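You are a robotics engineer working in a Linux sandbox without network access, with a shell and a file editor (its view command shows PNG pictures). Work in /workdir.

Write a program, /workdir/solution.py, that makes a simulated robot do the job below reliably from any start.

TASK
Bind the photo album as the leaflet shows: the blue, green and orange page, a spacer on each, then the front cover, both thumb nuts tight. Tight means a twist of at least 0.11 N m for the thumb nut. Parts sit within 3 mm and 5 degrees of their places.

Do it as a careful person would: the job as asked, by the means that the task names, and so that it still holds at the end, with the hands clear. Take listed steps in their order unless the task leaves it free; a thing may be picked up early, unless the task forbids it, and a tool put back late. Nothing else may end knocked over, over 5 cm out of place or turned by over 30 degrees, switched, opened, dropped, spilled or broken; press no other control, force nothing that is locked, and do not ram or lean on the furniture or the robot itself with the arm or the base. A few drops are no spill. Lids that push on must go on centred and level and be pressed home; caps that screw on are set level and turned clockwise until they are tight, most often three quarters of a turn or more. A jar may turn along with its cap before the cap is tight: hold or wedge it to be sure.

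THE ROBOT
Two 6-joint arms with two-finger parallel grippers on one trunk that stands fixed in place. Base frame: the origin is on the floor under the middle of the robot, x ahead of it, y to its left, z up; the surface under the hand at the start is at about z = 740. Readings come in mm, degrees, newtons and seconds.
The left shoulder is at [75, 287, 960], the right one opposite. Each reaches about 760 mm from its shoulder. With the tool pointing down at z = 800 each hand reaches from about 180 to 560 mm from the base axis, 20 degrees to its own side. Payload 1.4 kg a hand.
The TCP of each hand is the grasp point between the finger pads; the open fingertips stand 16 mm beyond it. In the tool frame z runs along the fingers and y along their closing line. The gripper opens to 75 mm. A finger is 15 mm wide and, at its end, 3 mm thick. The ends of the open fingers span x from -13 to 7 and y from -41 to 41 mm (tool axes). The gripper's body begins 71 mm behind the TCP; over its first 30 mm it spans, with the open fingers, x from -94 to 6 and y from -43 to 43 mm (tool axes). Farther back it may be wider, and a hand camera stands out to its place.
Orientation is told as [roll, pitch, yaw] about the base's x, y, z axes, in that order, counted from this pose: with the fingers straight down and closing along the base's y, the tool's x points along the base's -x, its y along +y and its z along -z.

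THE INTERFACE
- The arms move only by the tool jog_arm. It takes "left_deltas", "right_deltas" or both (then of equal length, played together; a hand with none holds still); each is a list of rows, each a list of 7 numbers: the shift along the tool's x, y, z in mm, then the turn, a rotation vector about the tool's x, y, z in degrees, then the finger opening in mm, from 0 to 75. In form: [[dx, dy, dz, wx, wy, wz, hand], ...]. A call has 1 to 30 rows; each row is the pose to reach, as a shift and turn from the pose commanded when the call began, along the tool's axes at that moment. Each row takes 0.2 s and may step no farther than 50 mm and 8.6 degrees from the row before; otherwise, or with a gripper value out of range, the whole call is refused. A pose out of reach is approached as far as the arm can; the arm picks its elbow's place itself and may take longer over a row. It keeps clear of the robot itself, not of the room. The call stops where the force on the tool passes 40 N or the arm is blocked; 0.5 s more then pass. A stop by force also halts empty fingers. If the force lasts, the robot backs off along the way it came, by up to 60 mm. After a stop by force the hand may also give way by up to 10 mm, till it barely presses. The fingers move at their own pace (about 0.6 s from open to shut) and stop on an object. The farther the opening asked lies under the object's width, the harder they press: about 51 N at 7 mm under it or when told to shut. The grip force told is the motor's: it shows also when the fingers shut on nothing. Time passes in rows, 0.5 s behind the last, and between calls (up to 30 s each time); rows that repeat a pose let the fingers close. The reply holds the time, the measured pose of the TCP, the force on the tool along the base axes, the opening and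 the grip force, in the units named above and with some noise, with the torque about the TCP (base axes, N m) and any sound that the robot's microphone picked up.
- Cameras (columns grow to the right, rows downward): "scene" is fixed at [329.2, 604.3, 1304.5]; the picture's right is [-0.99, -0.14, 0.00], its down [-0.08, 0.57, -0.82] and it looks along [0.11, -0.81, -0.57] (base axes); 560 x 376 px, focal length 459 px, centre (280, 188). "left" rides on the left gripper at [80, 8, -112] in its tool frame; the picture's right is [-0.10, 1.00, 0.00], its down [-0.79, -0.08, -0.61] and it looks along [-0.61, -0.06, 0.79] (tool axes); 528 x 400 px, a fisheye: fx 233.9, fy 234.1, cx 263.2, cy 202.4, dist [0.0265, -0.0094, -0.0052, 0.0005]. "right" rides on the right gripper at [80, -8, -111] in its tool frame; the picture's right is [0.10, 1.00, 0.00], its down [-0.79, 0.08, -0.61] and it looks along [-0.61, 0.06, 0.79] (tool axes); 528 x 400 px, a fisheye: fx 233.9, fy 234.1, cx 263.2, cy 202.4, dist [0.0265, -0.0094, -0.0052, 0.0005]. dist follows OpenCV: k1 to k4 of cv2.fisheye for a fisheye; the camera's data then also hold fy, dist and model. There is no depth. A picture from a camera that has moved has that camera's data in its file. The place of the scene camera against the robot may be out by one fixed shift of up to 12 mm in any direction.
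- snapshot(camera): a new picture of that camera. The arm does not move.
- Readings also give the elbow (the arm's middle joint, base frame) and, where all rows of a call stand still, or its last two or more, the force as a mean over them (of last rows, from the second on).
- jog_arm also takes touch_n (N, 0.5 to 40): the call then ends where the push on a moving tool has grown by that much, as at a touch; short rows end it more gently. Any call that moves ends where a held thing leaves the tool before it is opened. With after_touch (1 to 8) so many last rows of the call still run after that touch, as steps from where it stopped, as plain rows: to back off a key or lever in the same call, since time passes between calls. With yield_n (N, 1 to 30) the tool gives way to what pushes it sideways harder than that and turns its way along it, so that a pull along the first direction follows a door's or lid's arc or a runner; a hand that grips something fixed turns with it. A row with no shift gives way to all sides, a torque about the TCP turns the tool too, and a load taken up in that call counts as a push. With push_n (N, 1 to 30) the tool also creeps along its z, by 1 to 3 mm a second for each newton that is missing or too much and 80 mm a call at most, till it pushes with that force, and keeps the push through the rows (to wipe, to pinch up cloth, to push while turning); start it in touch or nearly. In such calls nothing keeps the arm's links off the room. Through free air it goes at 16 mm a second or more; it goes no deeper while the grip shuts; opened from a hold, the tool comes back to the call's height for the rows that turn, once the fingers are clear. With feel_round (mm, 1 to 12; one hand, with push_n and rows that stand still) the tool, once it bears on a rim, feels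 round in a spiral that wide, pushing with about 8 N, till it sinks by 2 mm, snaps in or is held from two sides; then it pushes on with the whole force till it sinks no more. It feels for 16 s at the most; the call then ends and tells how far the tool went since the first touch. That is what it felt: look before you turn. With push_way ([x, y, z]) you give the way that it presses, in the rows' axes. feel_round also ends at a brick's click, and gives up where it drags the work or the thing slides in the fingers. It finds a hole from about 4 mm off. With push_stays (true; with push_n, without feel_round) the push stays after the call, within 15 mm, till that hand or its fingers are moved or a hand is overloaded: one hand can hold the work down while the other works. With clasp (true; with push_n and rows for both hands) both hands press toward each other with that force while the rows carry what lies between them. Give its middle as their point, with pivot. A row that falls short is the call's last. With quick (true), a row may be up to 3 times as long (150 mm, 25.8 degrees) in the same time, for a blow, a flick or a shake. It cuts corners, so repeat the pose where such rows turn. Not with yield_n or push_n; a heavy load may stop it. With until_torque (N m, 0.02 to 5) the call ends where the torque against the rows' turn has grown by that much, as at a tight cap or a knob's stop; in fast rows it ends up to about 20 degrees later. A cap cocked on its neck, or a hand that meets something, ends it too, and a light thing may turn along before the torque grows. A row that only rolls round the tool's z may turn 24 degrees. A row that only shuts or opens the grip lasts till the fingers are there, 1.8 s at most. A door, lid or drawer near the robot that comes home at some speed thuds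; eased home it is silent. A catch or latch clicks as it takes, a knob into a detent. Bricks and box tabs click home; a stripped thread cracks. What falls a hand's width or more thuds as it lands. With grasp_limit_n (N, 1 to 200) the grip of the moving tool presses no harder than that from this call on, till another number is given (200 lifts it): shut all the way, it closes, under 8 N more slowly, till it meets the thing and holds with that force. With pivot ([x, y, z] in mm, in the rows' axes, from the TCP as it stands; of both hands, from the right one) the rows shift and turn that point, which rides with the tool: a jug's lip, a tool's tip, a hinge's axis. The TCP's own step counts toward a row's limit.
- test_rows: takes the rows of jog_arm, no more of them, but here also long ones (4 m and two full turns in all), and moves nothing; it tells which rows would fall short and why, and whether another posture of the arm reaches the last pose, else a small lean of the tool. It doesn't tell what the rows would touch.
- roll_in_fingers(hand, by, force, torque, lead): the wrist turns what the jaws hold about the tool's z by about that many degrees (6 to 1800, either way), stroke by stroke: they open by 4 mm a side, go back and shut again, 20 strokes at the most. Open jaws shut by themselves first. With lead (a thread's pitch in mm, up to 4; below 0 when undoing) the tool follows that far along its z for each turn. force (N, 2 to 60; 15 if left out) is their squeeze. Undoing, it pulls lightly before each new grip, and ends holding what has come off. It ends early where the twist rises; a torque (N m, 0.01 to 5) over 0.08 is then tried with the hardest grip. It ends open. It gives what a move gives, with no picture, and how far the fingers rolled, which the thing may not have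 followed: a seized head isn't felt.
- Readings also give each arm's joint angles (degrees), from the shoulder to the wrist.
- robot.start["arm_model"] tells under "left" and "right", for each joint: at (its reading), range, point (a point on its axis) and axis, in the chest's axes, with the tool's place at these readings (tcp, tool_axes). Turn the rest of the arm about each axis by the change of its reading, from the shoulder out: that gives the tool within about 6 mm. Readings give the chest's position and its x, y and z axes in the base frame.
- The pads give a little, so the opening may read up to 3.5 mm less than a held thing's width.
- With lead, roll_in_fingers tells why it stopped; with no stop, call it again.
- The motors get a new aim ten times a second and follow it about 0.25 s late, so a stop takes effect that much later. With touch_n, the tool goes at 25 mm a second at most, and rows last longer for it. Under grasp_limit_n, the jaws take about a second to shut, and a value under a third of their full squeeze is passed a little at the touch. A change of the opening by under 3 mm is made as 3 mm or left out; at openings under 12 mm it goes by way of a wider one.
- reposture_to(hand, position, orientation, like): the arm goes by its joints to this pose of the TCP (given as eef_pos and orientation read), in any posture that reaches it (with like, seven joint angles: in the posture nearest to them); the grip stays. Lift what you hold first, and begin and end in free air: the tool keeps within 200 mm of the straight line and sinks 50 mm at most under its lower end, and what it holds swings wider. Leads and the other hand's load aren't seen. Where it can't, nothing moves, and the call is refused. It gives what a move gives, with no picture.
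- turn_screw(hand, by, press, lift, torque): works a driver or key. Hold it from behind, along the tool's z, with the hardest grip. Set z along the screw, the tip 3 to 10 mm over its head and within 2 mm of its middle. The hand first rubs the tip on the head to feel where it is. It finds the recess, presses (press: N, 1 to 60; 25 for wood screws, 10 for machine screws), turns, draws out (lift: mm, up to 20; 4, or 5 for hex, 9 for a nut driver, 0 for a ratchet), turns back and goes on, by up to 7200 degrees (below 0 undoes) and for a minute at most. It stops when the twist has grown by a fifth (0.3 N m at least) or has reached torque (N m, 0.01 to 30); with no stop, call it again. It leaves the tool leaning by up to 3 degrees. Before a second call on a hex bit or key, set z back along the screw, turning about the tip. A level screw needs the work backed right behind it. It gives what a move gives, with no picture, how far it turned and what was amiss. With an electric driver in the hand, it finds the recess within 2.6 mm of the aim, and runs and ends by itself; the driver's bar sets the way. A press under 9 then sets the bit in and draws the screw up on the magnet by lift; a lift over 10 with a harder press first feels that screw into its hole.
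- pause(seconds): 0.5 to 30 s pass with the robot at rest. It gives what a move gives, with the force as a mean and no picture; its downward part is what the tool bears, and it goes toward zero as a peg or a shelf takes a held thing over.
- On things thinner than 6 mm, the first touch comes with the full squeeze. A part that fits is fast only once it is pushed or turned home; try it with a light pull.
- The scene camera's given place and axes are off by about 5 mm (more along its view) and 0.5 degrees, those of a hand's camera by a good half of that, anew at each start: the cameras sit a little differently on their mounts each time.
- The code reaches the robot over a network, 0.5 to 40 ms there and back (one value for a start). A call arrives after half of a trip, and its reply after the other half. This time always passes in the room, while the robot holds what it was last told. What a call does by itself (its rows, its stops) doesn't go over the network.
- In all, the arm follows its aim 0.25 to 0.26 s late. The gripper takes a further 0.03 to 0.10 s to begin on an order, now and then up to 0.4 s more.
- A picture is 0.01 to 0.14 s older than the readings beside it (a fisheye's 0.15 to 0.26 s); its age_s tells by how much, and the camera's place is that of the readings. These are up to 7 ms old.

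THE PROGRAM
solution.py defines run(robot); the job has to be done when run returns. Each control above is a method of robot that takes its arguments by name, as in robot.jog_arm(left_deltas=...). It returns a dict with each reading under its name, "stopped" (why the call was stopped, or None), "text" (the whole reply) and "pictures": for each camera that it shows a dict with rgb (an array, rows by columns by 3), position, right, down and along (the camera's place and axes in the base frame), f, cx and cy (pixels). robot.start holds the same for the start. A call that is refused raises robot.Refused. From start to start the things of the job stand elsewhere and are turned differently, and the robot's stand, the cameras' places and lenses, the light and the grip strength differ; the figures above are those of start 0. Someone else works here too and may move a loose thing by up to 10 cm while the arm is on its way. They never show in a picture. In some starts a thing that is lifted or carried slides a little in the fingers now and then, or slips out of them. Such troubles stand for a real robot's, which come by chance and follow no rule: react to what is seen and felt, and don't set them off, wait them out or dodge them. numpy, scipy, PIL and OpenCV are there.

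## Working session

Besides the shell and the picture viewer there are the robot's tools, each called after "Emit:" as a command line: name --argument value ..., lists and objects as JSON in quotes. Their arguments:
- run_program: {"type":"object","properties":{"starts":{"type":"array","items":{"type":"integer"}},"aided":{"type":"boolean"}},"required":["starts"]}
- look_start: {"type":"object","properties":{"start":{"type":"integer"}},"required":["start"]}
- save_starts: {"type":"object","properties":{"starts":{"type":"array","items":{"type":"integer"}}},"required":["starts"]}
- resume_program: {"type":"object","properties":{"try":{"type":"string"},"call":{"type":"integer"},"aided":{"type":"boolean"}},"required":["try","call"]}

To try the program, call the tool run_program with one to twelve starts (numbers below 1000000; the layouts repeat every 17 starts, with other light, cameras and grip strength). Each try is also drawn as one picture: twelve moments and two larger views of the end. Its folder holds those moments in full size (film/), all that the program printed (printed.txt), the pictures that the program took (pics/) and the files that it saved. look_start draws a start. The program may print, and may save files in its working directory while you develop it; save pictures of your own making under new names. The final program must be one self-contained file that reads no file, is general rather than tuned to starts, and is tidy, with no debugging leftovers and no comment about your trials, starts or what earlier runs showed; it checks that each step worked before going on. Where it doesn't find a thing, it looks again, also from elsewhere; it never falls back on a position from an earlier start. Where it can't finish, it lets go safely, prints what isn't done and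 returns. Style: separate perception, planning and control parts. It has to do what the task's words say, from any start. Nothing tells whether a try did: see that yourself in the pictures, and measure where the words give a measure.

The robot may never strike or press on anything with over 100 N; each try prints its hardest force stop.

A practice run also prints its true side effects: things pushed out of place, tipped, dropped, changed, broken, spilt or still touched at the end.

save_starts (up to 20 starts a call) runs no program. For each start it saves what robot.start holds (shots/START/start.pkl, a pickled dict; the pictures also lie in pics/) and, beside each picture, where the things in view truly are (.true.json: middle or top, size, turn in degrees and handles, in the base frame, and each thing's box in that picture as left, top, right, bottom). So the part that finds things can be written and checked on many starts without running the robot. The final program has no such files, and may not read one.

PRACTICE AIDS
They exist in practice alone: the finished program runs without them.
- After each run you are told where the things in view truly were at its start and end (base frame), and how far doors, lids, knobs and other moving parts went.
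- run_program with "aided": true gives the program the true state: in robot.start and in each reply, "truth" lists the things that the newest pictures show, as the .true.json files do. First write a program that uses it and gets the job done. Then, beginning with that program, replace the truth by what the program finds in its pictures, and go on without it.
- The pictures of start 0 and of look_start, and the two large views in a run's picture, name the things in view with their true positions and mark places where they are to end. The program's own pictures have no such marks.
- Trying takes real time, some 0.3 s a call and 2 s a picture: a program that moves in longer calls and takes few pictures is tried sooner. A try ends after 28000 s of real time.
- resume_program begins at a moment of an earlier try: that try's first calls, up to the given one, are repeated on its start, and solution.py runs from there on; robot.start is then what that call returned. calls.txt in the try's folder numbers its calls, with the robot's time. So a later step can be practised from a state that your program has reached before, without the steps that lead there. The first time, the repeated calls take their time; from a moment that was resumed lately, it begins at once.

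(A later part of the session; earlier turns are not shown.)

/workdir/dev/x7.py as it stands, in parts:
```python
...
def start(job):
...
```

```bash
cd /workdir/dev; cat xlib.py x3.py x7.py trace.py build.py load.py see.py
```

```text
NEAR=np.r_[3,3,3,1,1,1.]; FAR=np.r_[15,15,15,4,4,4.]
def look(job, arm, subjects=(), levels=Fit.MEDIUM, cam=NEAR, sub=np.r_[3,3,.2,.1,.1,3.], hs=np.r_[1.5,1.5,1.5,2,2,2.], tag=''):
    picture=arm.picture(); arm.gripper.mask(picture,arm.opening)
    poses=dict(job.poses); spread={'camera':cam}
    for s in subjects: spread[s]=sub
    if job.held: poses[job.held]=arm.pose@job.in_hand; spread[job.held]=hs
    before=arm.pose
    fit=Fit(picture,arm.pose@arm.gripper.mount,poses,spread,levels,held=job.held)
    arm.bias.learn(arm.joints,fit.camera,arm.gripper.mount)
    msg=['look',tag,'surprise',difference(arm.pose,before),'room',np.array(fit.support(*[n for n in poses if n!=job.held]))]
    for s in subjects: msg+=[s,difference(fit.poses[s],poses[s]),np.array(fit.support(s))]; job.poses[s]=fit.poses[s]
    if job.held:
        msg+=['held',difference(fit.poses[job.held],arm.pose@job.in_hand),np.array(fit.support(job.held))]
        job.in_hand=inverse(arm.pose)@fit.poses[job.held]; job.poses[job.held]=fit.poses[job.held]
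    say(*msg,'F',arm.force)
    trace('look',arm,None,poses=dict(fit.poses),camera=fit.camera,held=job.held,name=tag)
    return fit
def park(arm):
    s=1 if arm.side=='left' else -1
    p=arm.pose
    arm.grip=75
    arm.move(shifted(p,z=max(0,900-p[2,3])),pose_of(tool_rotation(0,0,20*s),(270,400*s,960)))
def start(job):
    poses0={n:flat_pose(*v) for n,v in KIT.items()}; found=[]
    for arm in job.arms:
        pic=Picture(job.robot.start['pictures'][arm.side]); arm.gripper.mask(pic,75,8)
        x,y,yaw=Plan((430,0,753),(330,620),5).candidates(pic,pic.told_pose,poses0,np.arange(-12,13,4.),(200,340),TABLE,1)[0]
        B=flat_pose(x,y,749,yaw)
        f=Fit(pic,pic.told_pose,{n:B@p for n,p in poses0.items()},{'camera':FAR},Fit.WIDE)
        found.append((pic.told_pose@inverse(f.camera)@B,inverse(B)@f.camera))
    B=flat_pose(*np.mean([f[0][:2,3] for f in found],0),749,np.mean([yaw_of(f[0]) for f in found]))
    job.poses={n:B@p for n,p in poses0.items()}
    for arm,f in zip(job.arms,found): arm.bias.learn(arm.joints,B@f[1],arm.gripper.mount)
    for k in(0,1):
        arm=job.arms[k]; park(job.arms[1-k])
        at=lambda z:job.poses['back']@pose_of(tool_rotation(0,-5,0),(-45,-10,z))
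        arm.move(at(170)); look(job,arm,[n for n in job.poses if n!='board'],Fit.WIDE,FAR,tag='survey')
        arm.move(at(75)); views=[]
        for op in(75,40,20):
            arm.set_grip(op); views.append((arm.picture(),arm.opening))
        say('calib',arm.gripper.calibrate(views),difference(arm.gripper.mount,arm.gripper.told_mount))
        look(job,arm,['back'],Fit.COARSE,FAR,tag='calib')
def pick(job,arm,name,grasp):
    kind=kind_of(name); width=HANDLES[kind][1]
    arm.grip=width+18
    T=job.poses[name]@grasp
    here=arm.pose
    arm.settle(shifted(T,z=25),via=[shifted(here,z=max(0,850-here[2,3])),shifted(T,z=850-T[2,3])])
    look(job,arm,[name],Fit.COARSE,tag='hover')
    for k in range(3):
        T=job.poses[name]@grasp
        arm.settle(T); look(job,arm,[name],tag='at grasp')
        e=difference(arm.pose,job.poses[name]@grasp); say('grasp error',e)
        if np.abs(e[:2]).max()<1.5 and abs(e[2])<1.2: break
    arm.set_grip(0); say('closed',arm.opening)
    look(job,arm,[name],tag='closed')
    job.held,job.in_hand=name,inverse(arm.pose)@job.poses[name]
    arm.move(shifted(arm.pose,z=25),pace=6); say('lifted',arm.opening)
    look(job,arm,tag='lifted')
def hole_errors(job,goal):
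    h=HOLES[kind_of(job.held)]
    return apply(job.poses[job.held],h)-apply(goal,h)
def thread(job,arm,goal):
    name=job.held
    top=shifted(goal,z=job.poses['back'][2,3]+POST_TOP-goal[2,3])
    tool=lambda p:p@inverse(job.in_hand)
    arm.settle(tool(shifted(top,z=9)),via=[tool(lifted(job.poses[name])),tool(lifted(goal))])
    look(job,arm,tag='over')
    for k in range(6):
        arm.settle(tool(shifted(top,z=2.5))); look(job,arm,tag='align')
        e=hole_errors(job,top); say('holes',e.ravel())
        if np.linalg.norm(e[:,:2],axis=1).max()<0.7: break
    arm.sink(tool(shifted(top,z=-5)),1.0); look(job,arm,tag='in'); say('holes',hole_errors(job,top).ravel())
    e=hole_errors(job,top)
    if e[:,2].max()>-2: raise Trouble('not in')
    for k in range(12):
        now=(arm.pose@job.in_hand)[2,3]-goal[2,3]
        if now<1.0: break
        z=max(-1.0,now-10)
        arm.sink(tool(shifted(goal,z=z)),2.0)
        after=(arm.pose@job.in_hand)[2,3]-goal[2,3]; say('down',now,z,after,arm.force)
        if after>z+3.5:
            say('STUCK'); look(job,arm,tag='stuck'); say('holes',hole_errors(job,goal).ravel())
            arm.move(*[tool(shifted(goal,3*np.cos(a),3*np.sin(a),after+2-a*0.6)) for a in np.arange(13)*np.pi/4],tool(shifted(goal,z=after-4)),pace=4)
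    look(job,arm,tag='down'); say('holes',hole_errors(job,goal).ravel())
    arm.set_grip(HANDLES[kind_of(name)][1]+16); job.held=None; job.poses[name]=goal
    arm.move(shifted(arm.pose,z=20),pace=6); arm.move(shifted(arm.pose,z=850-arm.pose[2,3]))
    look(job,arm,[name,'back'],sub=np.r_[1,1,.3,.2,.2,1.],tag='placed')
NEAR=np.r_[3,3,3,1,1,1.]; FAR=np.r_[15,15,15,4,4,4.]
def look(job, arm, subjects=(), levels=Fit.MEDIUM, cam=NEAR, sub=np.r_[3,3,.2,.1,.1,3.], hs=np.r_[1.5,1.5,1.5,2,2,2.], tag=''):
    picture=arm.picture(); arm.gripper.mask(picture,arm.opening)
    poses=dict(job.poses); spread={'camera':cam}
    for s in subjects: spread[s]=sub
    if job.held: poses[job.held]=arm.pose@job.in_hand; spread[job.held]=hs
    before=arm.pose
    fit=Fit(picture,arm.pose@arm.gripper.mount,poses,spread,levels,held=job.held)
    arm.bias.learn(arm.joints,fit.camera,arm.gripper.mount)
    msg=['look',tag,'surprise',difference(arm.pose,before),'room',np.array(fit.support(*[n for n in poses if n!=job.held]))]
    for s in subjects: msg+=[s,difference(fit.poses[s],poses[s]),np.array(fit.support(s))]; job.poses[s]=fit.poses[s]
    if job.held:
        msg+=['held',difference(fit.poses[job.held],arm.pose@job.in_hand),np.array(fit.support(job.held))]
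        job.in_hand=inverse(arm.pose)@fit.poses[job.held]; job.poses[job.held]=fit.poses[job.held]
    say(*msg,'F',arm.force)
    trace('look',arm,None,poses=dict(fit.poses),camera=fit.camera,held=job.held,name=tag)
    return fit
def park(arm):
    s=1 if arm.side=='left' else -1
    p=arm.pose
    arm.grip=75
    arm.move(shifted(p,z=max(0,900-p[2,3])),pose_of(tool_rotation(0,0,20*s),(270,400*s,960)))
def start(job):
    poses0={n:flat_pose(*v) for n,v in KIT.items()}; found=[]
    for arm in job.arms:
        pic=Picture(job.robot.start['pictures'][arm.side]); arm.gripper.mask(pic,75,8)
        x,y,yaw=Plan((430,0,753),(330,620),5).candidates(pic,pic.told_pose,poses0,np.arange(-12,13,4.),(200,340),TABLE,1)[0]
        B=flat_pose(x,y,749,yaw)
        f=Fit(pic,pic.told_pose,{n:B@p for n,p in poses0.items()},{'camera':FAR},Fit.WIDE)
        found.append((pic.told_pose@inverse(f.camera)@B,inverse(B)@f.camera))
    B=flat_pose(*np.mean([f[0][:2,3] for f in found],0),749,np.mean([yaw_of(f[0]) for f in found]))
    job.poses={n:B@p for n,p in poses0.items()}
    for arm,f in zip(job.arms,found): arm.bias.learn(arm.joints,B@f[1],arm.gripper.mount)
    for k in(0,1):
        arm=job.arms[k]; park(job.arms[1-k])
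        at=lambda z:job.poses['back']@pose_of(tool_rotation(0,-5,0),(-45,-10,z))
        arm.move(at(170)); look(job,arm,[n for n in job.poses if n!='board'],Fit.WIDE,FAR,tag='survey')
        arm.move(at(75)); views=[]
        for op in(75,40,20):
            arm.set_grip(op); views.append((arm.picture(),arm.opening))
        say('calib',arm.gripper.calibrate(views),difference(arm.gripper.mount,arm.gripper.told_mount))
        look(job,arm,['back'],Fit.COARSE,FAR,tag='calib')
def pick(job,arm,name,grasp):
    kind=kind_of(name); width=HANDLES[kind][1]
    arm.grip=width+18
    T=job.poses[name]@grasp
    here=arm.pose
    arm.settle(shifted(T,z=25),via=[shifted(here,z=max(0,850-here[2,3])),shifted(T,z=850-T[2,3])])
    look(job,arm,[name],Fit.COARSE,tag='hover')
    for k in range(3):
        T=job.poses[name]@grasp
        arm.settle(T); look(job,arm,[name],tag='at grasp')
        e=difference(arm.pose,job.poses[name]@grasp); say('grasp error',e)
        if np.abs(e[:2]).max()<1.5 and abs(e[2])<1.2: break
    arm.set_grip(0); say('closed',arm.opening)
    look(job,arm,[name],tag='closed')
    job.held,job.in_hand=name,inverse(arm.pose)@job.poses[name]
    arm.move(shifted(arm.pose,z=25),pace=6); say('lifted',arm.opening)
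    look(job,arm,tag='lifted')
def hole_errors(job,goal):
    h=HOLES[kind_of(job.held)]
    return apply(job.poses[job.held],h)-apply(goal,h)
def thread(job,arm,goal):
    name=job.held
    top=shifted(goal,z=job.poses['back'][2,3]+POST_TOP-goal[2,3])
    tool=lambda p:p@inverse(job.in_hand)
    arm.settle(tool(shifted(top,z=9)),via=[tool(lifted(job.poses[name])),tool(lifted(goal))])
    look(job,arm,tag='over')
    for k in range(6):
        arm.settle(tool(shifted(top,z=2.5))); look(job,arm,tag='align')
        e=hole_errors(job,top); say('holes',e.ravel())
        if np.linalg.norm(e[:,:2],axis=1).max()<0.7: break
    arm.sink(tool(shifted(top,z=-5)),1.0); look(job,arm,tag='in'); say('holes',hole_errors(job,top).ravel())
    e=hole_errors(job,top)
    if e[:,2].max()>-2: raise Trouble('not in')
    for k in range(12):
        now=(arm.pose@job.in_hand)[2,3]-goal[2,3]
        if now<1.0: break
        z=max(-1.0,now-10)
        arm.sink(tool(shifted(goal,z=z)),2.0)
        after=(arm.pose@job.in_hand)[2,3]-goal[2,3]; say('down',now,z,after,arm.force)
        if after>z+3.5:
            say('STUCK'); look(job,arm,tag='stuck'); say('holes',hole_errors(job,goal).ravel())
            arm.move(*[tool(shifted(goal,3*np.cos(a),3*np.sin(a),after+2-a*0.6)) for a in np.arange(13)*np.pi/4],tool(shifted(goal,z=after-4)),pace=4)
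    look(job,arm,tag='down'); say('holes',hole_errors(job,goal).ravel())
    arm.set_grip(HANDLES[kind_of(name)][1]+16); job.held=None; job.poses[name]=goal
    arm.move(shifted(arm.pose,z=20),pace=6); arm.move(shifted(arm.pose,z=850-arm.pose[2,3]))
    look(job,arm,[name,'back'],sub=np.r_[1,1,.3,.2,.2,1.],tag='placed')
def run(robot):
    job=restore(robot,'/workdir/runs/007_start2/state97.pkl'); active=job.arms[0]; z=19
    try:
        for name in('spacer2','orange','spacer3','front'):
            kind=kind_of(name); goal=job.poses['back']@flat_pose(0,64 if kind=='spacer' else 0,z); z+=THICKNESS[kind]
            cost,arm,grasp=grasp_options(job.arms,kind,[job.poses[name],goal])[0]
            say('=====',name,arm.side,cost,tilt_of(grasp),yaw_of(grasp@pose_of(TOOL_DOWN)))
            if arm is not active: park(active); active=arm
            pick(job,arm,name,grasp); thread(job,arm,goal); checkpoint(job)
        name='nut1'; goal=job.poses['back']@flat_pose(-33,64,52)
        cost,arm,grasp=grasp_options(job.arms,'nut',[job.poses[name],goal],leans=(0,))[0]
        say('=====',name,arm.side,cost,tilt_of(grasp),yaw_of(grasp@pose_of(TOOL_DOWN)))
        if arm is not active: park(active); active=arm
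        pick(job,arm,name,grasp)
        tool=lambda p:p@inverse(job.in_hand); top=goal
        arm.settle(tool(shifted(top,z=9)),via=[tool(lifted(job.poses[name])),tool(lifted(goal))])
        look(job,arm,['back'],sub=np.r_[.3,.3,.01,.01,.01,.3],tag='over')
        for k in range(6):
            arm.settle(tool(shifted(top,z=2.5))); look(job,arm,tag='align')
            e=hole_errors(job,top); say('holes',e.ravel())
            if np.linalg.norm(e[:,:2],axis=1).max()<0.6: break
        checkpoint(job)
    except Trouble as t: say('TROUBLE',t)
    finally: dump()
NEAR=np.r_[3,3,3,1,1,1.]; FAR=np.r_[15,15,15,4,4,4.]
def look(job, arm, subjects=(), levels=Fit.MEDIUM, cam=NEAR, sub=np.r_[3,3,.2,.1,.1,3.], hs=np.r_[1.5,1.5,1.5,2,2,2.], tag=''):
    picture=arm.picture(); arm.gripper.mask(picture,arm.opening)
    poses=dict(job.poses); spread={'camera':cam}
    for s in subjects: spread[s]=sub
    if job.held: poses[job.held]=arm.pose@job.in_hand; spread[job.held]=hs
    before=arm.pose
    fit=Fit(picture,arm.pose@arm.gripper.mount,poses,spread,levels,held=job.held)
    arm.bias.learn(arm.joints,fit.camera,arm.gripper.mount)
    msg=['look',tag,'surprise',difference(arm.pose,before),'room',np.array(fit.support(*[n for n in poses if n!=job.held]))]
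    for s in subjects: msg+=[s,difference(fit.poses[s],poses[s]),np.array(fit.support(s))]; job.poses[s]=fit.poses[s]
    if job.held:
        msg+=['held',difference(fit.poses[job.held],arm.pose@job.in_hand),np.array(fit.support(job.held))]
        job.in_hand=inverse(arm.pose)@fit.poses[job.held]; job.poses[job.held]=fit.poses[job.held]
    say(*msg,'F',arm.force)
    trace('look',arm,None,poses=dict(fit.poses),camera=fit.camera,held=job.held,name=tag)
    return fit
def park(arm):
    s=1 if arm.side=='left' else -1
    p=arm.pose
    arm.grip=75
    arm.move(shifted(p,z=max(0,900-p[2,3])),pose_of(tool_rotation(0,0,20*s),(270,400*s,960)))
def start(job):
    poses0={n:flat_pose(*v) for n,v in KIT.items()}; found=[]
    for arm in job.arms:
        pic=Picture(job.robot.start['pictures'][arm.side]); arm.gripper.mask(pic,75,8)
        x,y,yaw=Plan((430,0,753),(330,620),5).candidates(pic,pic.told_pose,poses0,np.arange(-12,13,4.),(200,340),TABLE,1)[0]
        B=flat_pose(x,y,749,yaw)
        f=Fit(pic,pic.told_pose,{n:B@p for n,p in poses0.items()},{'camera':FAR},Fit.WIDE)
        found.append((pic.told_pose@inverse(f.camera)@B,inverse(B)@f.camera))
    B=flat_pose(*np.mean([f[0][:2,3] for f in found],0),749,np.mean([yaw_of(f[0]) for f in found]))
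    job.poses={n:B@p for n,p in poses0.items()}
    for arm,f in zip(job.arms,found): arm.bias.learn(arm.joints,B@f[1],arm.gripper.mount)
    for k in(0,1):
        arm=job.arms[k]; park(job.arms[1-k])
        at=lambda z:job.poses['back']@pose_of(tool_rotation(0,-5,0),(-45,-10,z))
        arm.move(at(170)); look(job,arm,[n for n in job.poses if n!='board'],Fit.WIDE,FAR,tag='survey')
        arm.move(at(75)); views=[]
        for op in(75,40,20):
            arm.set_grip(op); views.append((arm.picture(),arm.opening))
        say('calib',arm.gripper.calibrate(views),difference(arm.gripper.mount,arm.gripper.told_mount))
        look(job,arm,['back'],Fit.COARSE,FAR,tag='calib')
def pick(job,arm,name,grasp):
    kind=kind_of(name); width=HANDLES[kind][1]
    arm.grip=width+18
    T=job.poses[name]@grasp
    here=arm.pose
    arm.settle(shifted(T,z=25),via=[shifted(here,z=max(0,850-here[2,3])),shifted(T,z=850-T[2,3])])
    look(job,arm,[name],Fit.COARSE,tag='hover')
    for k in range(3):
        T=job.poses[name]@grasp
        arm.settle(T); look(job,arm,[name],tag='at grasp')
        e=difference(arm.pose,job.poses[name]@grasp); say('grasp error',e)
        if np.abs(e[:2]).max()<1.5 and abs(e[2])<1.2: break
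    arm.set_grip(0); say('closed',arm.opening)
    look(job,arm,[name],tag='closed')
    job.held,job.in_hand=name,inverse(arm.pose)@job.poses[name]
    arm.move(shifted(arm.pose,z=25),pace=6); say('lifted',arm.opening)
    look(job,arm,tag='lifted')
def hole_errors(job,goal):
    h=HOLES[kind_of(job.held)]
    return apply(job.poses[job.held],h)-apply(goal,h)
def thread(job,arm,goal):
    name=job.held
    top=shifted(goal,z=job.poses['back'][2,3]+POST_TOP-goal[2,3])
    tool=lambda p:p@inverse(job.in_hand)
    arm.settle(tool(shifted(top,z=9)),via=[tool(lifted(job.poses[name])),tool(lifted(goal))])
    look(job,arm,tag='over')
    for k in range(6):
        arm.settle(tool(shifted(top,z=2.5))); look(job,arm,tag='align')
        e=hole_errors(job,top); say('holes',e.ravel())
        if np.linalg.norm(e[:,:2],axis=1).max()<0.7: break
    arm.sink(tool(shifted(top,z=-5)),1.0); look(job,arm,tag='in'); say('holes',hole_errors(job,top).ravel())
    e=hole_errors(job,top)
    if e[:,2].max()>-2: raise Trouble('not in')
    for k in range(12):
        now=(arm.pose@job.in_hand)[2,3]-goal[2,3]
        if now<1.0: break
        z=max(-1.0,now-10)
        arm.sink(tool(shifted(goal,z=z)),2.0)
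        after=(arm.pose@job.in_hand)[2,3]-goal[2,3]; say('down',now,z,after,arm.force)
        if after>z+3.5:
            say('STUCK'); look(job,arm,tag='stuck'); say('holes',hole_errors(job,goal).ravel())
            arm.move(*[tool(shifted(goal,3*np.cos(a),3*np.sin(a),after+2-a*0.6)) for a in np.arange(13)*np.pi/4],tool(shifted(goal,z=after-4)),pace=4)
    look(job,arm,tag='down'); say('holes',hole_errors(job,goal).ravel())
    arm.set_grip(HANDLES[kind_of(name)][1]+16); job.held=None; job.poses[name]=goal
    arm.move(shifted(arm.pose,z=20),pace=6); arm.move(shifted(arm.pose,z=850-arm.pose[2,3]))
    look(job,arm,[name,'back'],sub=np.r_[1,1,.3,.2,.2,1.],tag='placed')
def nuts(tag,arm):
    r=[e for e in LOG if 'reply' in e][-1]['reply']
    t=[(t['centre'],t['yaw'],t['tilt'],t['foot_top_z']) for t in r.get('truth',[]) if 'nut' in t['name'] and t['centre'][2]>770]
    extra=[l for l in r['text'].split('\n') if not l.startswith(('left','right','chest','t:','truth'))]
    say(tag,arm.pose[:3,3],yaw_of(arm.pose@pose_of(TOOL_DOWN)),'op',arm.opening,'F',arm.force,'T',arm.torque,t,extra)
def stroke(arm,poses,grip,**options):
    command=arm.chain.forward(arm.aim); legs=arm.legs_through(poses,28); arm.grip=grip
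    steps=[np.eye(4)]+[inverse(command)@arm.chain.forward(q) for q,_ in legs]
    rows=[[*map(float,np.r_[s[:3,3],rotvec_of(s)]),float(grip)] for s in steps]
    r=arm.robot.jog_arm(**{arm.side+'_deltas':rows},**options); arm.note(r); trace('jog',arm,r); arm.aim=arm.joints if r['stopped'] else legs[-1][0]
    say('t',r['t'])
    return r['stopped']
def run(robot):
    job=restore(robot,'/workdir/runs/011_start2/state224.pkl'); arm=job.arms[1]
    top=job.poses['back']@flat_pose(-33,64,52); tool=lambda p:p@inverse(job.in_hand)
    try:
        z=-5.0; total=50
        stroke(arm,[tool(top@flat_pose(0,0,z,b)) for b in np.linspace(70,125,4)[1:]],30,quick=True)
        for k in range(15):
            stop=stroke(arm,[tool(top@flat_pose(0,0,z-1,b)) for b in np.linspace(125,-50,11)[1:]],0,until_torque=0.12,quick=True); nuts(f'turned {total}',arm)
            if stop: break
            total+=175
            stroke(arm,[tool(top@flat_pose(0,0,z,b)) for b in np.linspace(-50,125,9)[1:]],30,quick=True)
            if k<2: nuts('back',arm)
        now=yaw_of(inverse(top)@arm.pose@job.in_hand)
        stroke(arm,[tool(top@flat_pose(0,0,z,b)) for b in np.linspace(now,120,9)[1:]],30,quick=True); nuts('back',arm)
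        checkpoint(job)
        for b in range(110,-50,-10):
            stroke(arm,[tool(top@flat_pose(0,0,z-1,c)) for c in(b+5,b,b,b)],0); nuts(f'step {b}',arm)
            if abs(arm.torque[2])>1.2: break
    except Trouble as t: say('TROUBLE',t)
    finally: dump()
import pickle, time
LOG = []
CALLS = [0]
def trace(tag, arm, reply, **more):
    if tag in ('jog', 'snapshot'):
        CALLS[0] += 1
    entry = dict(tag=tag, call=CALLS[0], **more)
    if arm is not None:
        entry.update(side=arm.side, joints=arm.joints, aim=arm.aim, pose=arm.pose, opening=arm.opening, mount=arm.gripper.mount)
    if reply is not None:
        entry['reply'] = {k: v for k, v in reply.items() if k not in ('pictures',)}
        if reply.get('stopped'): say('STOP', reply['stopped'])
        for line in reply.get('text', '').split('\n'):
            if 'sound' in line.lower() or 'heard' in line.lower(): say('SOUND', line)
    LOG.append(entry)
def say(*a):
    with np.printoptions(precision=2, suppress=True, linewidth=200):
        print(f'[{CALLS[0]}]', *[round(float(x), 2) if isinstance(x, (float, np.floating)) else x for x in a])
def dump():
    pickle.dump(LOG, open('log.pkl', 'wb'))
def checkpoint(job):
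    robot = job.robot
    for o in (job, *job.arms): o.robot = None
    memo = lambda o: {k: v for k, v in vars(o).items()}
    state = dict(calls=CALLS[0], poses=job.poses, arms=[dict(joints=a.joints, aim=a.aim, grip=a.grip, opening=a.opening, chain=vars(a.chain), bias={k: v for k, v in vars(a.bias).items() if k != 'chain'}, gripper=vars(a.gripper), side=a.side, sense=getattr(a, 'sense', None)) for a in job.arms],
                 rest={k: v for k, v in vars(job).items() if k not in ('arms', 'robot', 'poses', 'fit') and not isinstance(v, Arm)}, active=[k for k, v in vars(job).items() if isinstance(v, Arm)], active_side=[v.side for k, v in vars(job).items() if isinstance(v, Arm)])
    pickle.dump(state, open(f'state{CALLS[0]}.pkl', 'wb'))
    for o in (job, *job.arms): o.robot = robot
    say('checkpoint')
def restore(robot, path):
    state = pickle.load(open(path, 'rb'))
    job = Job.__new__(Job); job.robot = robot; job.poses = state['poses']; vars(job).update(state['rest']); job.arms = []
    for s in state['arms']:
        a = Arm.__new__(Arm); a.robot = robot
        a.chain = Chain.__new__(Chain); vars(a.chain).update(s.pop('chain'))
        a.bias = Bias(a.chain); vars(a.bias).update(s.pop('bias'))
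        a.gripper = Gripper(None); vars(a.gripper).update(s.pop('gripper'))
        vars(a).update(s); job.arms.append(a)
    for k, side in zip(state['active'], state['active_side']): setattr(job, k, [a for a in job.arms if a.side == side][0])
    CALLS[0] = state['calls']
    return job
import glob,sys,re
# build.py [main file]  -> dev build ; build.py final -> tidy build
src=''.join(open(f).read() for f in sorted(glob.glob('/workdir/dev/p[0-9]_*.py')))
if sys.argv[1]=='final':
    src=''.join(l for l in src.splitlines(True) if not l.rstrip().endswith('# dev'))
else:
    src+='\n\n'+open('/workdir/dev/trace.py').read()+'\n\n'+open('/workdir/dev/'+sys.argv[1]).read()
compile(src,'s','exec')
open('/workdir/solution.py','w').write(src)
import glob,sys,types
sys.path.insert(0,'/workdir/dev')
src=''.join(open(f).read() for f in sorted(glob.glob('/workdir/dev/p[0-9]_*.py')))
open('/workdir/dev/lib.py','w').write(src+'\n\n'+open('/workdir/dev/trace.py').read())
from lib import *
from mont import montage
import pickle,time
np.set_printoptions(precision=2,suppress=True,linewidth=170)
def overlay(fit,s=2):
    im=cv2.resize(fit.picture.rgb[...,::-1].astype(np.uint8),None,fx=s,fy=s,interpolation=cv2.INTER_CUBIC)
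    h=cv2.resize(fit.picture.hidden,None,fx=s,fy=s,interpolation=cv2.INTER_NEAREST)
    cs,_=cv2.findContours(h,cv2.RETR_LIST,cv2.CHAIN_APPROX_NONE); cv2.drawContours(im,cs,-1,(255,255,0),1)
    for u,m in zip(fit.edges.pixels,fit.miss):
        c=(0,255,0) if abs(m)<0.5 else (0,255,255) if abs(m)<1 else (0,0,255)
        cv2.circle(im,tuple(np.round(((u+.5)*s-.5)*16).astype(int)),16,c,-1,cv2.LINE_AA,4)
    return im
def crude_mask(pic,op=75):
    d=(75-op)*0.78
    cv2.fillPoly(pic.hidden,[np.array([(90+d,275),(192+d,160),(214+d,160),(214+d,270),(312-d,275),(312-d,160),(336-d,160),(430-d,275),(440,400),(90,400)]).astype(np.int32)],1)
def ortho(pic,cam,pose,x0,x1,y0,y1,z,res):
    X,Y=np.meshgrid(np.arange(x1,x0,-res),np.arange(y1,y0,-res),indexing='ij')
    u=pic.project(apply(inverse(cam)@pose,np.stack([X,Y,X*0+z],-1))).astype(np.float32)
    return cv2.remap(pic.rgb[...,::-1].astype(np.uint8),u[...,0],u[...,1],cv2.INTER_CUBIC)
def ticks(im,x0,x1,y0,y1,res,every=10):
    im=im.copy()
    for x in np.arange(np.ceil(x0/every)*every,x1,every):
        for y in np.arange(np.ceil(y0/every)*every,y1,every):
            cv2.drawMarker(im,(round((y1-y)/res),round((x1-x)/res)),(255,0,255) if x==0 or y==0 else (255,255,0),cv2.MARKER_CROSS,4)
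    return im
# see.py RUN cols scale call call ...   (pictures by my call numbers)
import sys,glob,pickle,json,cv2,numpy as np
sys.path.insert(0,'/workdir/dev')
from mont import montage
def pics(run):
    run=glob.glob(f'/workdir/runs/{run}*')[0] if not run.startswith('/') else run
    L=pickle.load(open(run+'/log.pkl','rb'))
    files=[f for f in sorted(glob.glob(run+'/pics/*.png'),key=lambda f:int(f.split('/')[-1].split('_')[0]))]
    calls=[e['call'] for e in L if e['tag']=='snapshot']
    return L,dict(zip(calls,files[len(files)-len(calls):]))
def data(f):
    d=json.load(open(f[:-4]+'.json')); d['rgb']=cv2.imread(f)[...,::-1]; return d
if __name__=='__main__':
    L,P=pics(sys.argv[1]); ims=[]
    for c in sys.argv[4:]:
        im=cv2.imread(P[int(c)])[20:330,50:480].copy(); cv2.putText(im,c,(5,15),0,0.5,(0,255,255),1); ims.append(im)
    montage(ims,int(sys.argv[2]),s=float(sys.argv[3]))
```

View /workdir/start0/pics/000_scene.png

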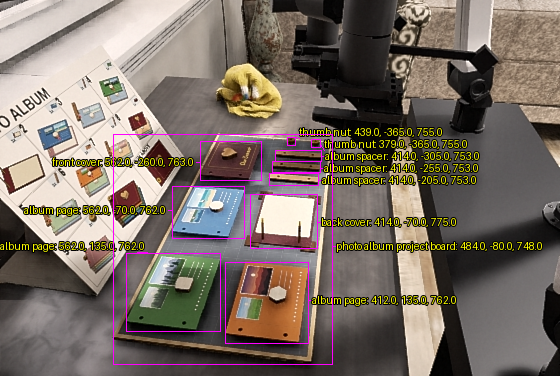

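```bash
cd /workdir; ls; ls runs; ls runs/013*; ls shots | head -50 | tr '\n' ' '; python - <<'E'
import json,glob
for s in range(17):
    fs=glob.glob(f'/workdir/shots/{s}/pics/*.true.json')
    T={}
    for f in fs:
        d=json.load(open(f))
        for t in (d if isinstance(d,list) else d.get('things',d.get('truth'))):
            T[t['name']]=t
    if s==0:
        for t in T.values(): print(t)
    print(s,[(n[:14],[round(v) for v in t['centre'][:2]],round(t.get('yaw',0))) for n,t in T.items() if any(k in n for k in('nut','front','back','spacer'))])
E
```

```text
dev
m.png
pics
runs
shots
show_truth.py
solution.py
start0
002_start1
003_start0
004_start19
004_start2
004_start36
004_start53
005_start1
006_start1
007_start2
008_start2
009_start2
010_start2
011_start2
012_start2
013_start2
calls.txt
film
film.png
log.pkl
pics
printed.txt
solution.py
state249.pkl
0 1 10 11 12 13 14 15 16 2 3 4 5 6 7 8 9 {'name': 'album page', 'centre': [412.0, 135.0, 762.0], 'size': [146.0, 106.0, 12.0], 'yaw': -90.0, 'tilt': 0, 'foot_top_z': [756.0, 768.0], 'box': [254, 138, 339, 197]}
{'name': 'album spacer', 'centre': [414.0, -305.0, 753.0], 'size': [18.0, 106.0, 9.0], 'yaw': -90.0, 'tilt': 0, 'foot_top_z': [749.0, 758.0], 'box': [88, 178, 116, 218]}
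{'name': 'front cover', 'centre': [562.0, -260.0, 763.0], 'size': [150.0, 110.0, 15.0], 'yaw': -90.0, 'tilt': 0, 'foot_top_z': [756.0, 771.0], 'box': [111, 224, 162, 261]}
{'name': 'thumb nut', 'centre': [439.0, -365.0, 755.0], 'size': [20.0, 20.0, 12.0], 'yaw': -90.0, 'tilt': 0, 'foot_top_z': [749.0, 761.0], 'box': [86, 208, 94, 215]}
{'name': 'back cover', 'centre': [414.0, -70.0, 775.0], 'size': [150.0, 110.0, 52.0], 'yaw': -90.0, 'tilt': 0, 'foot_top_z': [749.0, 801.0], 'box': [148, 152, 235, 210]}
{'name': 'photo album project board', 'centre': [484.0, -80.0, 748.0], 'size': [620.0, 290.0, 16.0], 'yaw': -90.0, 'tilt': 0, 'foot_top_z': [740.0, 756.0], 'box': [68, 126, 349, 263]}
0 [('album spacer', [414, -305], -90), ('front cover', [562, -260], -90), ('thumb nut', [439, -365], -90), ('back cover', [414, -70], -90)]
1 [('album spacer', [364, -205], -90), ('front cover', [512, -160], -90), ('thumb nut', [389, -265], -90), ('back cover', [364, 30], -90)]
2 [('album spacer', [314, -255], -90), ('front cover', [462, -210], -90), ('thumb nut', [339, -315], -90), ('back cover', [314, -20], -90)]
3 [('album spacer', [414, -155], -90), ('front cover', [562, -110], -90), ('thumb nut', [454, -198], 169), ('back cover', [414, 80], -90)]
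4 [('album spacer', [364, -255], -90), ('front cover', [512, -210], -90), ('thumb nut', [380, -324], 73), ('back cover', [364, -20], -90)]
5 [('album spacer', [414, -305], -90), ('front cover', [562, -260], -90), ('thumb nut', [439, -365], -90), ('back cover', [414, -70], -90)]
6 [('album spacer', [314, -155], -90), ('front cover', [462, -110], -90), ('thumb nut', [332, -207], -136), ('back cover', [314, 80], -90)]
7 [('album spacer', [414, -105], -90), ('front cover', [562, -60], -90), ('thumb nut', [439, -165], -90), ('back cover', [414, 130], -90)]
8 [('album spacer', [364, -155], -90), ('front cover', [505, -96], 78), ('thumb nut', [389, -215], -90), ('back cover', [364, 80], -90)]
9 [('album spacer', [414, -155], -90), ('front cover', [562, -110], -90), ('thumb nut', [439, -215], -90), ('back cover', [414, 80], -90)]
10 [('album spacer', [414, -305], -90), ('front cover', [562, -260], -90), ('thumb nut', [439, -365], -90), ('back cover', [414, -70], -90)]
11 [('album spacer', [364, -255], -90), ('front cover', [512, -210], -90), ('thumb nut', [403, -328], -172), ('back cover', [364, -20], -90)]
12 [('album spacer', [414, -255], -90), ('front cover', [562, -210], -90), ('thumb nut', [439, -315], -90), ('back cover', [414, -20], -90)]
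13 [('album spacer', [314, -155], -90), ('front cover', [462, -110], -90), ('thumb nut', [339, -215], -90), ('back cover', [314, 80], -90)]
14 [('album spacer', [314, -205], -90), ('front cover', [473, -173], 65), ('thumb nut', [339, -265], -90), ('back cover', [314, 30], -90)]
15 [('album spacer', [364, -155], -90), ('front cover', [512, -110], -90), ('thumb nut', [389, -215], -90), ('back cover', [364, 80], -90)]
16 [('album spacer', [314, -205], -90), ('front cover', [462, -160], -90), ('thumb nut', [339, -265], -90), ('back cover', [314, 30], -90)]
```

```bash
cd /workdir/runs; head -c 7000 007_start2/printed.txt | cut -c1-230; echo ......; tail -n 22 008_start2/printed.txt | cut -c1-230
```

```text
[3] look survey surprise [ 8.09 -0.78 -1.86  0.59  0.24 -0.  ] room [1944.      0.68] back [-0.53 -0.01 -0.07 -0.    0.01 -0.  ] [234.    0.8] blue [-0.11 -0.37 -0.   -0.    0.   -0.17] [221.     0.62] green [ 0.08  0.44 -0.   -0.
[10] calib 0.83 [-0.51 -0.11  0.09 -0.05  0.19 -0.1 ]
[11] look calib surprise [ 0.5  -0.23 -0.1  -0.07 -0.33  0.03] room [1544.      0.63] back [ 0.15 -0.13 -0.08 -0.    0.    0.  ] [181.     0.72] F [-0.5 -1.1 -0.1]
[14] look survey surprise [-6.78 -7.7  -2.22 -0.32  0.05 -0.03] room [1893.      0.69] back [-0.19 -0.01 -0.   -0.01 -0.01 -0.11] [232.     0.78] blue [-0.25 -0.29 -0.   -0.01 -0.    0.03] [246.     0.57] green [-0.39 -0.49 -0.01 
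[21] calib 0.74 [-0.77 -0.05  0.64  0.09  0.16 -0.22]
[22] look calib surprise [-0.11 -0.53  0.24 -0.09 -0.11 -0.16] room [1529.      0.66] back [ 0.15 -0.05 -0.02 -0.01 -0.    0.02] [180.     0.72] F [0.  0.1 0.3]
[22] checkpoint
[22] ===== blue right 1.15 14.0 0.0
[24] look hover surprise [-1.64  1.69 -1.37  0.35 -0.07  0.35] room [979.     0.58] blue [ 0.24  0.56 -0.09 -0.   -0.01  0.15] [275.     0.68] F [-1.3 -0.3 -1.1]
[26] look at grasp surprise [-0.13  0.09  0.06  0.02  0.05 -0.01] room [833.    0.6] blue [ 0.    0.04 -0.1  -0.   -0.02  0.07] [252.    0.7] F [0.3 1.5 0.3]
[26] grasp error [ 0.11  1.08  0.73  0.1  -0.14 -0.26]
[27] closed 24.3
[28] look closed surprise [ 0.07 -0.02 -0.05  0.01 -0.02 -0.02] room [842.     0.59] blue [ 0.04  0.87 -0.04 -0.01 -0.02 -0.16] [258.     0.69] F [0.4 1.9 1.6]
[29] lifted 24.3
[30] look lifted surprise [ 0.2  -0.3  -0.24 -0.01 -0.   -0.11] room [671.     0.54] held [ 0.15 -0.02 -0.    0.03 -0.2  -0.04] [260.     0.65] F [ 0.1  1.7 -1.3]
[32] look over surprise [-0.07 -1.14  0.85 -0.21  0.09  0.01] room [1559.      0.63] held [-0.2   0.06  0.18  0.01  0.05  0.1 ] [260.     0.67] F [-0.2 -0.6 -0.8]
[34] look align surprise [ 0.02  0.14 -0.39 -0.05 -0.04  0.02] room [1500.      0.61] held [ 0.08  0.03 -0.04  0.05 -0.1   0.  ] [259.     0.68] F [-0.2  0.8  0.1]
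[34] holes [-0.51 -1.1   1.43 -0.51 -1.01  1.67]
[36] look align surprise [-0.09 -0.09  0.06  0.08 -0.02  0.04] room [1498.      0.62] held [ 0.04 -0.01 -0.07 -0.03  0.05 -0.04] [260.     0.68] F [0.1 0.4 0.8]
[36] holes [-0.25 -0.79  2.57 -0.24 -0.91  2.43]
[38] look align surprise [ 0.12 -0.12  0.14 -0.07  0.01 -0.09] room [1506.      0.63] held [-0.08  0.02  0.04 -0.    0.06  0.04] [260.     0.68] F [-0.9  0.7  0.2]
[38] holes [ 0.05 -0.27  2.03  0.05 -0.23  1.69]
[38] checkpoint
[40] look in surprise [ 0.03 -0.06 -0.09 -0.02  0.04  0.02] room [1456.      0.61] held [ 0.06 -0.02 -0.04 -0.06 -0.05 -0.04] [249.     0.69] F [ 0.1 -1.  -0.4]
[40] holes [ 0.16 -0.76 -6.29  0.16 -0.75 -6.62]
[42] look low surprise [ 0.79 -0.13 -0.21  0.01 -0.01  0.03] room [1129.      0.58] held [ 0.15 -0.04 -0.11  0.04  0.05 -0.06] [242.     0.63] F [-0.2  0.2  0.2]
[42] holes [ 1.24 -0.57  3.9   1.24 -0.59  3.52]
[44] look down surprise [ 0.24 -0.37  0.   -0.04  0.03 -0.02] room [1073.     0.6] held [ 0.1  -0.01 -0.01  0.09  0.03  0.  ] [244.    0.7] F [0.  0.3 1.2]
[44] holes [ 1.18 -0.74  0.4   1.18 -0.77  0.07]
[48] look placed surprise [-0.43 -0.11  0.21  0.08 -0.03 -0.11] room [1885.      0.64] blue [ 1.07 -1.34  0.    0.1  -0.    0.02] [299.     0.68] F [ 0.   1.1 -0.2]
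[48] checkpoint
[48] ===== spacer1 right 0.04 0.0 0.0
[50] look hover surprise [ 3.05  1.95  1.14  0.3  -0.26 -0.04] room [1399.      0.63] spacer1 [ 0.33 -0.1  -0.04 -0.    0.    0.13] [106.     0.76] F [0.8 0.4 0.2]
[52] look at grasp surprise [-0.16 -0.18 -0.01  0.04 -0.08 -0.01] room [1224.      0.62] spacer1 [ 0.01 -0.04 -0.05 -0.    0.01 -0.02] [106.     0.72] F [-0.2  0.3  1.4]
[52] grasp error [ 0.15  0.36 -0.1   0.07 -0.09  0.05]
[53] closed 16.9
[54] look closed surprise [ 0.09 -0.15 -0.08 -0.   -0.03  0.05] room [1224.      0.62] spacer1 [ 0.23 -0.2  -0.04 -0.    0.   -0.11] [62.   0.7] F [-1.1 -0.3  0.6]
[55] lifted 16.9
[56] look lifted surprise [ 0.54  0.19 -0.16  0.07  0.   -0.14] room [1300.      0.63] held [ 0.29  0.1  -0.95 -0.27  0.19  0.08] [63.    0.69] F [-0.3  1.2 -0.5]
[59] look over surprise [-2.65 -1.38 -2.02 -0.71  0.25  0.12] room [1503.      0.66] held [ 0.3   0.06 -0.19 -0.07 -0.53 -0.01] [62.    0.66] F [-0.5  0.5 -0.5]
[61] look align surprise [ 0.14 -0.19  0.12  0.07 -0.03  0.  ] room [1474.      0.66] held [ 0.02 -0.07 -0.09 -0.08  0.02 -0.11] [62.    0.67] F [ 1.1 -0.6 -0.1]
[61] holes [ 0.68 -0.42  2.3   0.7  -0.83  2.17]
[63] look align surprise [-0.14  0.17 -0.17 -0.04 -0.03  0.05] room [1458.      0.66] held [ 0.11  0.05 -0.12 -0.06 -0.17  0.1 ] [62.    0.67] F [ 0.2  0.3 -0.1]
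[63] holes [-0.25  0.21  1.87 -0.24  0.21  2.07]
[63] checkpoint
[65] look in surprise [ 0.14 -0.02  0.03  0.   -0.01 -0.02] room [1427.      0.66] held [-0.07 -0.06 -0.06 -0.08  0.06 -0.1 ] [63.    0.65] F [ 0.3 -0.2  1.2]
[65] holes [-0.2  -0.96 -5.6  -0.2  -1.1  -5.8 ]
[67] look low surprise [ 0.2  -0.77 -0.26 -0.02 -0.06 -0.02] room [1186.      0.64] held [-0.19 -0.24  0.37  0.1   0.1  -0.41] [52.    0.65] F [-0.7  0.1 -0.6]
[67] holes [-0.21 -1.    4.5  -0.18 -1.64  4.38]
[69] look down surprise [ 0.4   0.23  0.04 -0.06 -0.02 -0.07] room [1151.      0.64] held [-0.19  0.05  0.44  0.01  0.17  0.14] [51.    0.71] F [0.  0.  0.4]
[69] holes [-0.14 -0.6   0.23 -0.13 -0.7  -0.19]
[73] look placed surprise [-0.09  0.73 -0.21  0.07  0.21  0.03] room [1698.      0.68] spacer1 [-0.44 -0.63 -0.11  0.01  0.02  0.47] [91.   0.8] F [-0.6  0.1  0.3]
[73] checkpoint
[73] ===== green left 0.0 0.0 0.0
[77] look hover surprise [-6.1   3.24  1.55 -0.58 -0.28 -0.14] room [765.     0.63] green [0.42 0.01 0.02 0.01 0.   0.08] [262.     0.69] F [0.1 0.4 0.1]
[79] look at grasp surprise [-0.22  0.22  0.   -0.04  0.   -0.07] room [629.     0.63] green [-0.05 -0.02  0.01  0.01  0.   -0.07] [252.     0.67] F [0.  0.3 0.8]
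[79] grasp error [ 0.34  0.77 -0.08 -0.06 -0.09  0.11]
[80] closed 22.6
[81] look closed surprise [ 0.15  0.1  -0.06  0.02 -0.02  0.01] room [630.     0.64] green [ 0.05  0.55  0.03 -0.01  0.    0.15] [247.     0.67] F [-1.3
......
[41] 5 6 0 holes [ 1.76 -0.95 -7.06  1.73 -0.49 -7.88] back [ 0.83 -0.24 -0.21 -0.63 -0.03 -0.36] F [-0.8 -0.1  0.3] [-0.01  0.    0.  ]
[43] 5 -6 0 holes [-1.47 -0.63 -8.54 -1.45 -1.04 -9.23] back [-0.22 -0.59 -0.15 -0.79 -0.15 -0.04] F [ 1.9  0.3 -0.3] [ 0.    0.05 -0.07]
[45] 5 0 0 holes [-1.2  -0.28 -7.69 -1.2  -0.34 -8.33] back [-0.14 -0.55 -0.2  -0.54 -0.21  0.05] F [-0.5 -0.2 -0.8] [0.01 0.02 0.  ]
[47] 5 0 6 holes [ 0.06  1.24 -7.37  0.05  1.19 -8.47] back [-0.42  0.38 -0.13 -0.34 -0.05 -0.06] F [-0.4 -1.1 -0.5] [ 0.    0.   -0.02]
[49] 5 0 -6 holes [-1.11 -1.95 -8.57 -1.12 -1.71 -9.38] back [-0.24 -0.93 -0.06 -0.36  0.22 -0.16] F [-0.4  2.5  0.4] [0.01 0.01 0.03]
[51] 5 0 0 holes [-0.16 -0.79 -6.82 -0.17 -0.6  -7.47] back [-0.24 -1.01 -0.17 -0.91 -0.15 -0.24] F [-1.2 -0.5  0.6] [ 0.03 -0.01  0.03]
[54] 25 6 0 holes [  1.23  -1.04 -26.73   1.19  -0.59 -28.06] back [ 0.51 -0.68 -0.15 -0.44 -0.09 -0.47] F [-0.2 -0.2 -0.2] [ 0.01 -0.01  0.02]
[56] 25 -6 0 holes [ -1.32  -0.96 -28.9   -1.3   -1.34 -29.64] back [-0.31 -0.84 -0.08 -0.2   0.06  0.05] F [ 1.3  1.2 -0.3] [ 0.03 -0.02 -0.05]
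[58] 25 0 0 holes [ -0.69  -0.19 -27.87  -0.7   -0.11 -28.64] back [-0.23 -0.45 -0.09 -0.12  0.01 -0.05] F [-1.  -0.8 -0.7] [ 0.02  0.01 -0.03]
[60] 25 0 6 holes [  0.22   1.02 -27.58   0.21   1.09 -28.78] back [-0.09  0.24 -0.13 -0.42 -0.22 -0.23] F [-0.3 -1.5  0.3] [0.05 0.   0.01]
[62] 25 0 -6 holes [ -1.05  -1.8  -28.91  -1.07  -1.59 -29.72] back [-0.21 -0.98 -0.08 -0.17  0.05  0.  ] F [ 0.1  3.1 -1.2] [-0.04  0.04 -0.01]
[64] 25 0 0 holes [ -0.35  -0.9  -26.87  -0.37  -0.7  -27.73] back [-0.22 -0.94 -0.1  -0.13 -0.    0.  ] F [ 0.3 -0.6 -0.6] [ 0.02 -0.03  0.01]
```

```bash
cd /workdir/runs; grep -v '\] t ' 013_start2/printed.txt | cut -c1-260 | tail -n 32; tail -n 3 013_start2/calls.txt | cut -c1-200; python - <<'E'
import pickle,numpy as np
np.set_printoptions(precision=1,suppress=True,linewidth=170)
L=pickle.load(open('/workdir/runs/013_start2/log.pkl','rb'))
for e in L[:5]: print(e['call'],e['joints'],e['aim'])
d=pickle.load(open('/workdir/shots/0/start.pkl','rb'))
print(d['arm_model']['right']['range'],d['arm_model']['right']['at'], d['arm_model']['right']['point'], d['arm_model']['right']['tcp'])
E
```

```text
[228] turned 225 [278.31  41.11 814.1 ] -46.8 op 17.7 F [ 0.8  2.8 -0.2] T [-0.07 -0.02  0.04] [([282.0, 44.0, 803.0], -119.0, 0, [797.0, 809.0])] []
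[229] back [280.2   39.71 815.39] 127.89 op 29.6 F [ 0.6  2.6 -1. ] T [-0.08 -0.01 -0.03] [([282.0, 44.0, 803.0], -119.0, 0, [797.0, 809.0])] []
[230] turned 400 [278.42  40.9  813.48] -46.8 op 17.7 F [ 0.7  3.1 -0.3] T [-0.01  0.03  0.07] [([282.0, 44.0, 802.0], 64.0, 0, [796.0, 808.0])] []
[232] turned 575 [279.28  40.13 813.34] -46.6 op 17.7 F [-0.7  1.4  1.1] T [ 0.16 -0.12  0.  ] [([281.0, 44.0, 802.0], -116.0, 0, [796.0, 808.0])] []
[234] turned 750 [278.62  40.9  814.26] -46.59 op 17.7 F [ 0.4  1.7 -0.5] T [ 0.12 -0.14  0.03] [([282.0, 44.0, 802.0], 64.0, 0, [796.0, 808.0])] []
[236] turned 925 [278.25  40.47 813.58] -46.99 op 17.7 F [-0.4  1.   0. ] T [ 0.05 -0.19  0.03] [([281.0, 44.0, 801.0], -117.0, 0, [795.0, 807.0])] []
[238] turned 1100 [278.51  41.2  813.78] -47.0 op 17.7 F [0.4 2.1 0.3] T [-0.13  0.07  0.08] [([282.0, 44.0, 801.0], 64.0, 0, [795.0, 807.0])] []
[240] turned 1275 [278.82  39.39 813.92] -46.99 op 17.7 F [0.9 1.5 1.1] T [ 0.13 -0.11 -0.01] [([281.0, 44.0, 800.0], -117.0, 0, [794.0, 806.0])] []
[242] turned 1450 [278.72  41.02 813.45] -46.7 op 17.7 F [ 0.3  1.4 -0.2] T [ 0.14 -0.06  0.05] [([282.0, 44.0, 800.0], 64.0, 0, [794.0, 806.0])] []
[244] turned 1625 [278.77  40.21 814.02] -46.7 op 17.7 F [0.  0.7 0.7] T [ 0.11 -0.2   0.04] [([281.0, 44.0, 800.0], -117.0, 0, [794.0, 806.0])] []
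[246] turned 1800 [279.13  40.93 813.82] -46.69 op 17.7 F [-0.1  1.5 -0.1] T [ 0.11 -0.11  0.03] [([282.0, 44.0, 799.0], 64.0, 0, [793.0, 805.0])] []
[248] STOP stopped in row 10 (right hand): the torque grew by the amount asked; the commanded pose is now the measured one
[248] turned 1975 [278.25  39.61 813.38] -18.7 op 17.5 F [-2.6 -0.8 -1.3] T [-0.08 -0.03 -0.08] [([281.0, 44.0, 799.0], -88.0, 0, [793.0, 805.0])] ['stopped in row 10 (right hand): the torque grew by the amount asked; the commanded pose is now the measured one
[249] back [280.75  38.28 814.7 ] 123.18 op 29.4 F [ 0.7  2.8 -0.3] T [ 0.05  0.03 -0.02] [([281.0, 44.0, 799.0], -88.0, 0, [793.0, 805.0])] []
[249] checkpoint
[250] step 110 [280.08  37.45 813.97] 114.38 op 17.5 F [-0.7  0.  -1.3] T [ 0.05 -0.02  0.05] [([281.0, 45.0, 799.0], -92.0, 0, [793.0, 805.0])] []
[251] step 100 [279.91  37.16 813.96] 104.78 op 17.5 F [ 0.  -0.9 -0.2] T [-0.06  0.01  0.13] [([281.0, 45.0, 799.0], -100.0, 0, [793.0, 805.0])] []
[252] step 90 [279.56  36.86 813.7 ] 95.07 op 17.5 F [1.2 0.3 0.8] T [-0.05 -0.08  0.16] [([281.0, 45.0, 799.0], -110.0, 0, [793.0, 805.0])] []
[253] step 80 [279.34  36.75 813.54] 85.68 op 17.5 F [ 1.4 -0.2  0.9] T [-0.06  0.    0.2 ] [([281.0, 45.0, 799.0], -119.0, 0, [793.0, 805.0])] []
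[254] step 70 [279.15  36.44 813.65] 76.08 op 17.7 F [ 0.6 -0.4 -0.2] T [-0.02  0.12  0.22] [([282.0, 45.0, 799.0], -128.0, 0, [793.0, 805.0])] []
[255] step 60 [278.68  36.49 813.54] 66.68 op 17.7 F [ 0.7 -1.   0.5] T [-0.02  0.03  0.31] [([282.0, 45.0, 799.0], -136.0, 0, [793.0, 805.0])] []
[256] step 50 [278.3   36.84 813.28] 56.88 op 17.7 F [ 0.3 -1.   0.7] T [0.06 0.04 0.39] [([282.0, 45.0, 799.0], -145.0, 0, [793.0, 805.0])] []
[257] step 40 [277.75  37.05 813.32] 47.19 op 17.9 F [ 0.7 -0.4  0.4] T [0.05 0.03 0.45] [([282.0, 45.0, 799.0], -153.0, 0, [793.0, 805.0])] []
[258] step 30 [276.46  36.59 813.08] 36.99 op 18.6 F [-1.1 -1.9  1. ] T [0.12 0.03 0.33] [([282.0, 45.0, 799.0], -154.0, 0, [793.0, 805.0])] []
[259] step 20 [274.48  36.47 812.79] 25.1 op 18.6 F [-1.3 -1.7  1.6] T [0.13 0.05 0.13] [([282.0, 45.0, 799.0], -154.0, 0, [793.0, 805.0])] []
[260] step 10 [272.33  37.51 813.13] 13.81 op 17.9 F [-1.1  0.8  1.5] T [ 0.07 -0.01 -0.03] [([282.0, 45.0, 799.0], -154.0, 0, [793.0, 805.0])] []
[261] step 0 [271.94  38.45 812.95] 5.21 op 17.5 F [-1.1  1.8  0.9] T [-0.07 -0.02  0.16] [([282.0, 45.0, 799.0], -154.0, 0, [793.0, 805.0])] []
[262] step -10 [271.43  39.47 812.98] -3.39 op 17.7 F [-1.8  0.1  0.7] T [ 0.08 -0.05  0.24] [([282.0, 45.0, 799.0], -155.0, 0, [793.0, 805.0])] []
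[263] step -20 [270.29  41.33 812.94] -13.78 op 18.1 F [-0.8 -0.1  0.9] T [ 0.14 -0.05  0.23] [([282.0, 45.0, 799.0], -155.0, 0, [793.0, 805.0])] []
[264] STOP stopped in row 4 (right hand): the held thing left the tool; the commanded pose is now the measured one
[264] step -30 [262.6   44.72 819.53] -25.31 op 0.0 F [0.  0.4 0.5] T [0.03 0.02 0.05] [([282.0, 44.0, 799.0], -155.0, 0, [793.0, 805.0])] ['stopped in row 4 (right hand): the held thing left the tool; the commanded pose is now the measured one']
[265] step -40 [267.06  45.   818.23] -36.14 op 0.0 F [-2.3  2.2  2.2] T [0.01 0.08 0.02] [([282.0, 43.0, 799.0], -155.0, 0, [793.0, 805.0])] []
263 493.1 s jog_arm
264 494.6 s jog_arm
265 496.1 s jog_arm
225 [ 61.8  42.9  83.3  55.1  89.1 -64.3] [ 57.7  48.2  74.   59.   88.8 -13.4]
226 [50.4 36.8 94.6 49.3 88.8 99.4] [ 62.2  42.4  84.1  54.5  89.3 -64.2]
227 [ 61.9  42.7  83.5  54.8  89.4 -64. ] [50.7 36.3 95.  49.3 89.6 99.8]
228 [50.8 36.7 94.4 49.5 89.3 99.5] [ 62.2  42.4  84.1  54.5  89.3 -64.2]
229 [ 61.9  42.7  83.5  54.9  89.2 -64.1] [50.7 36.3 95.  49.3 89.6 99.8]
[[-148.0, 173.0], [-88.0, 118.0], [0.0, 0.0], [2.0, 175.0], [-88.0, 88.0], [2.0, 178.0], [-118.0, 118.0]] [13.63, 9.98, 0.0, 97.61, 72.07, 89.61, 13.69] [[60.0, -300.0, -40.9], [79.4, -295.3, 0.0], [79.4, -295.3, 0.0], [123.9, -284.5, 260.0], [368.5, -225.2, 243.2], [407.3, -215.8, 169.4], [369.1, -224.8, 133.9]] [325.6, -223.7, 2.7]
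```

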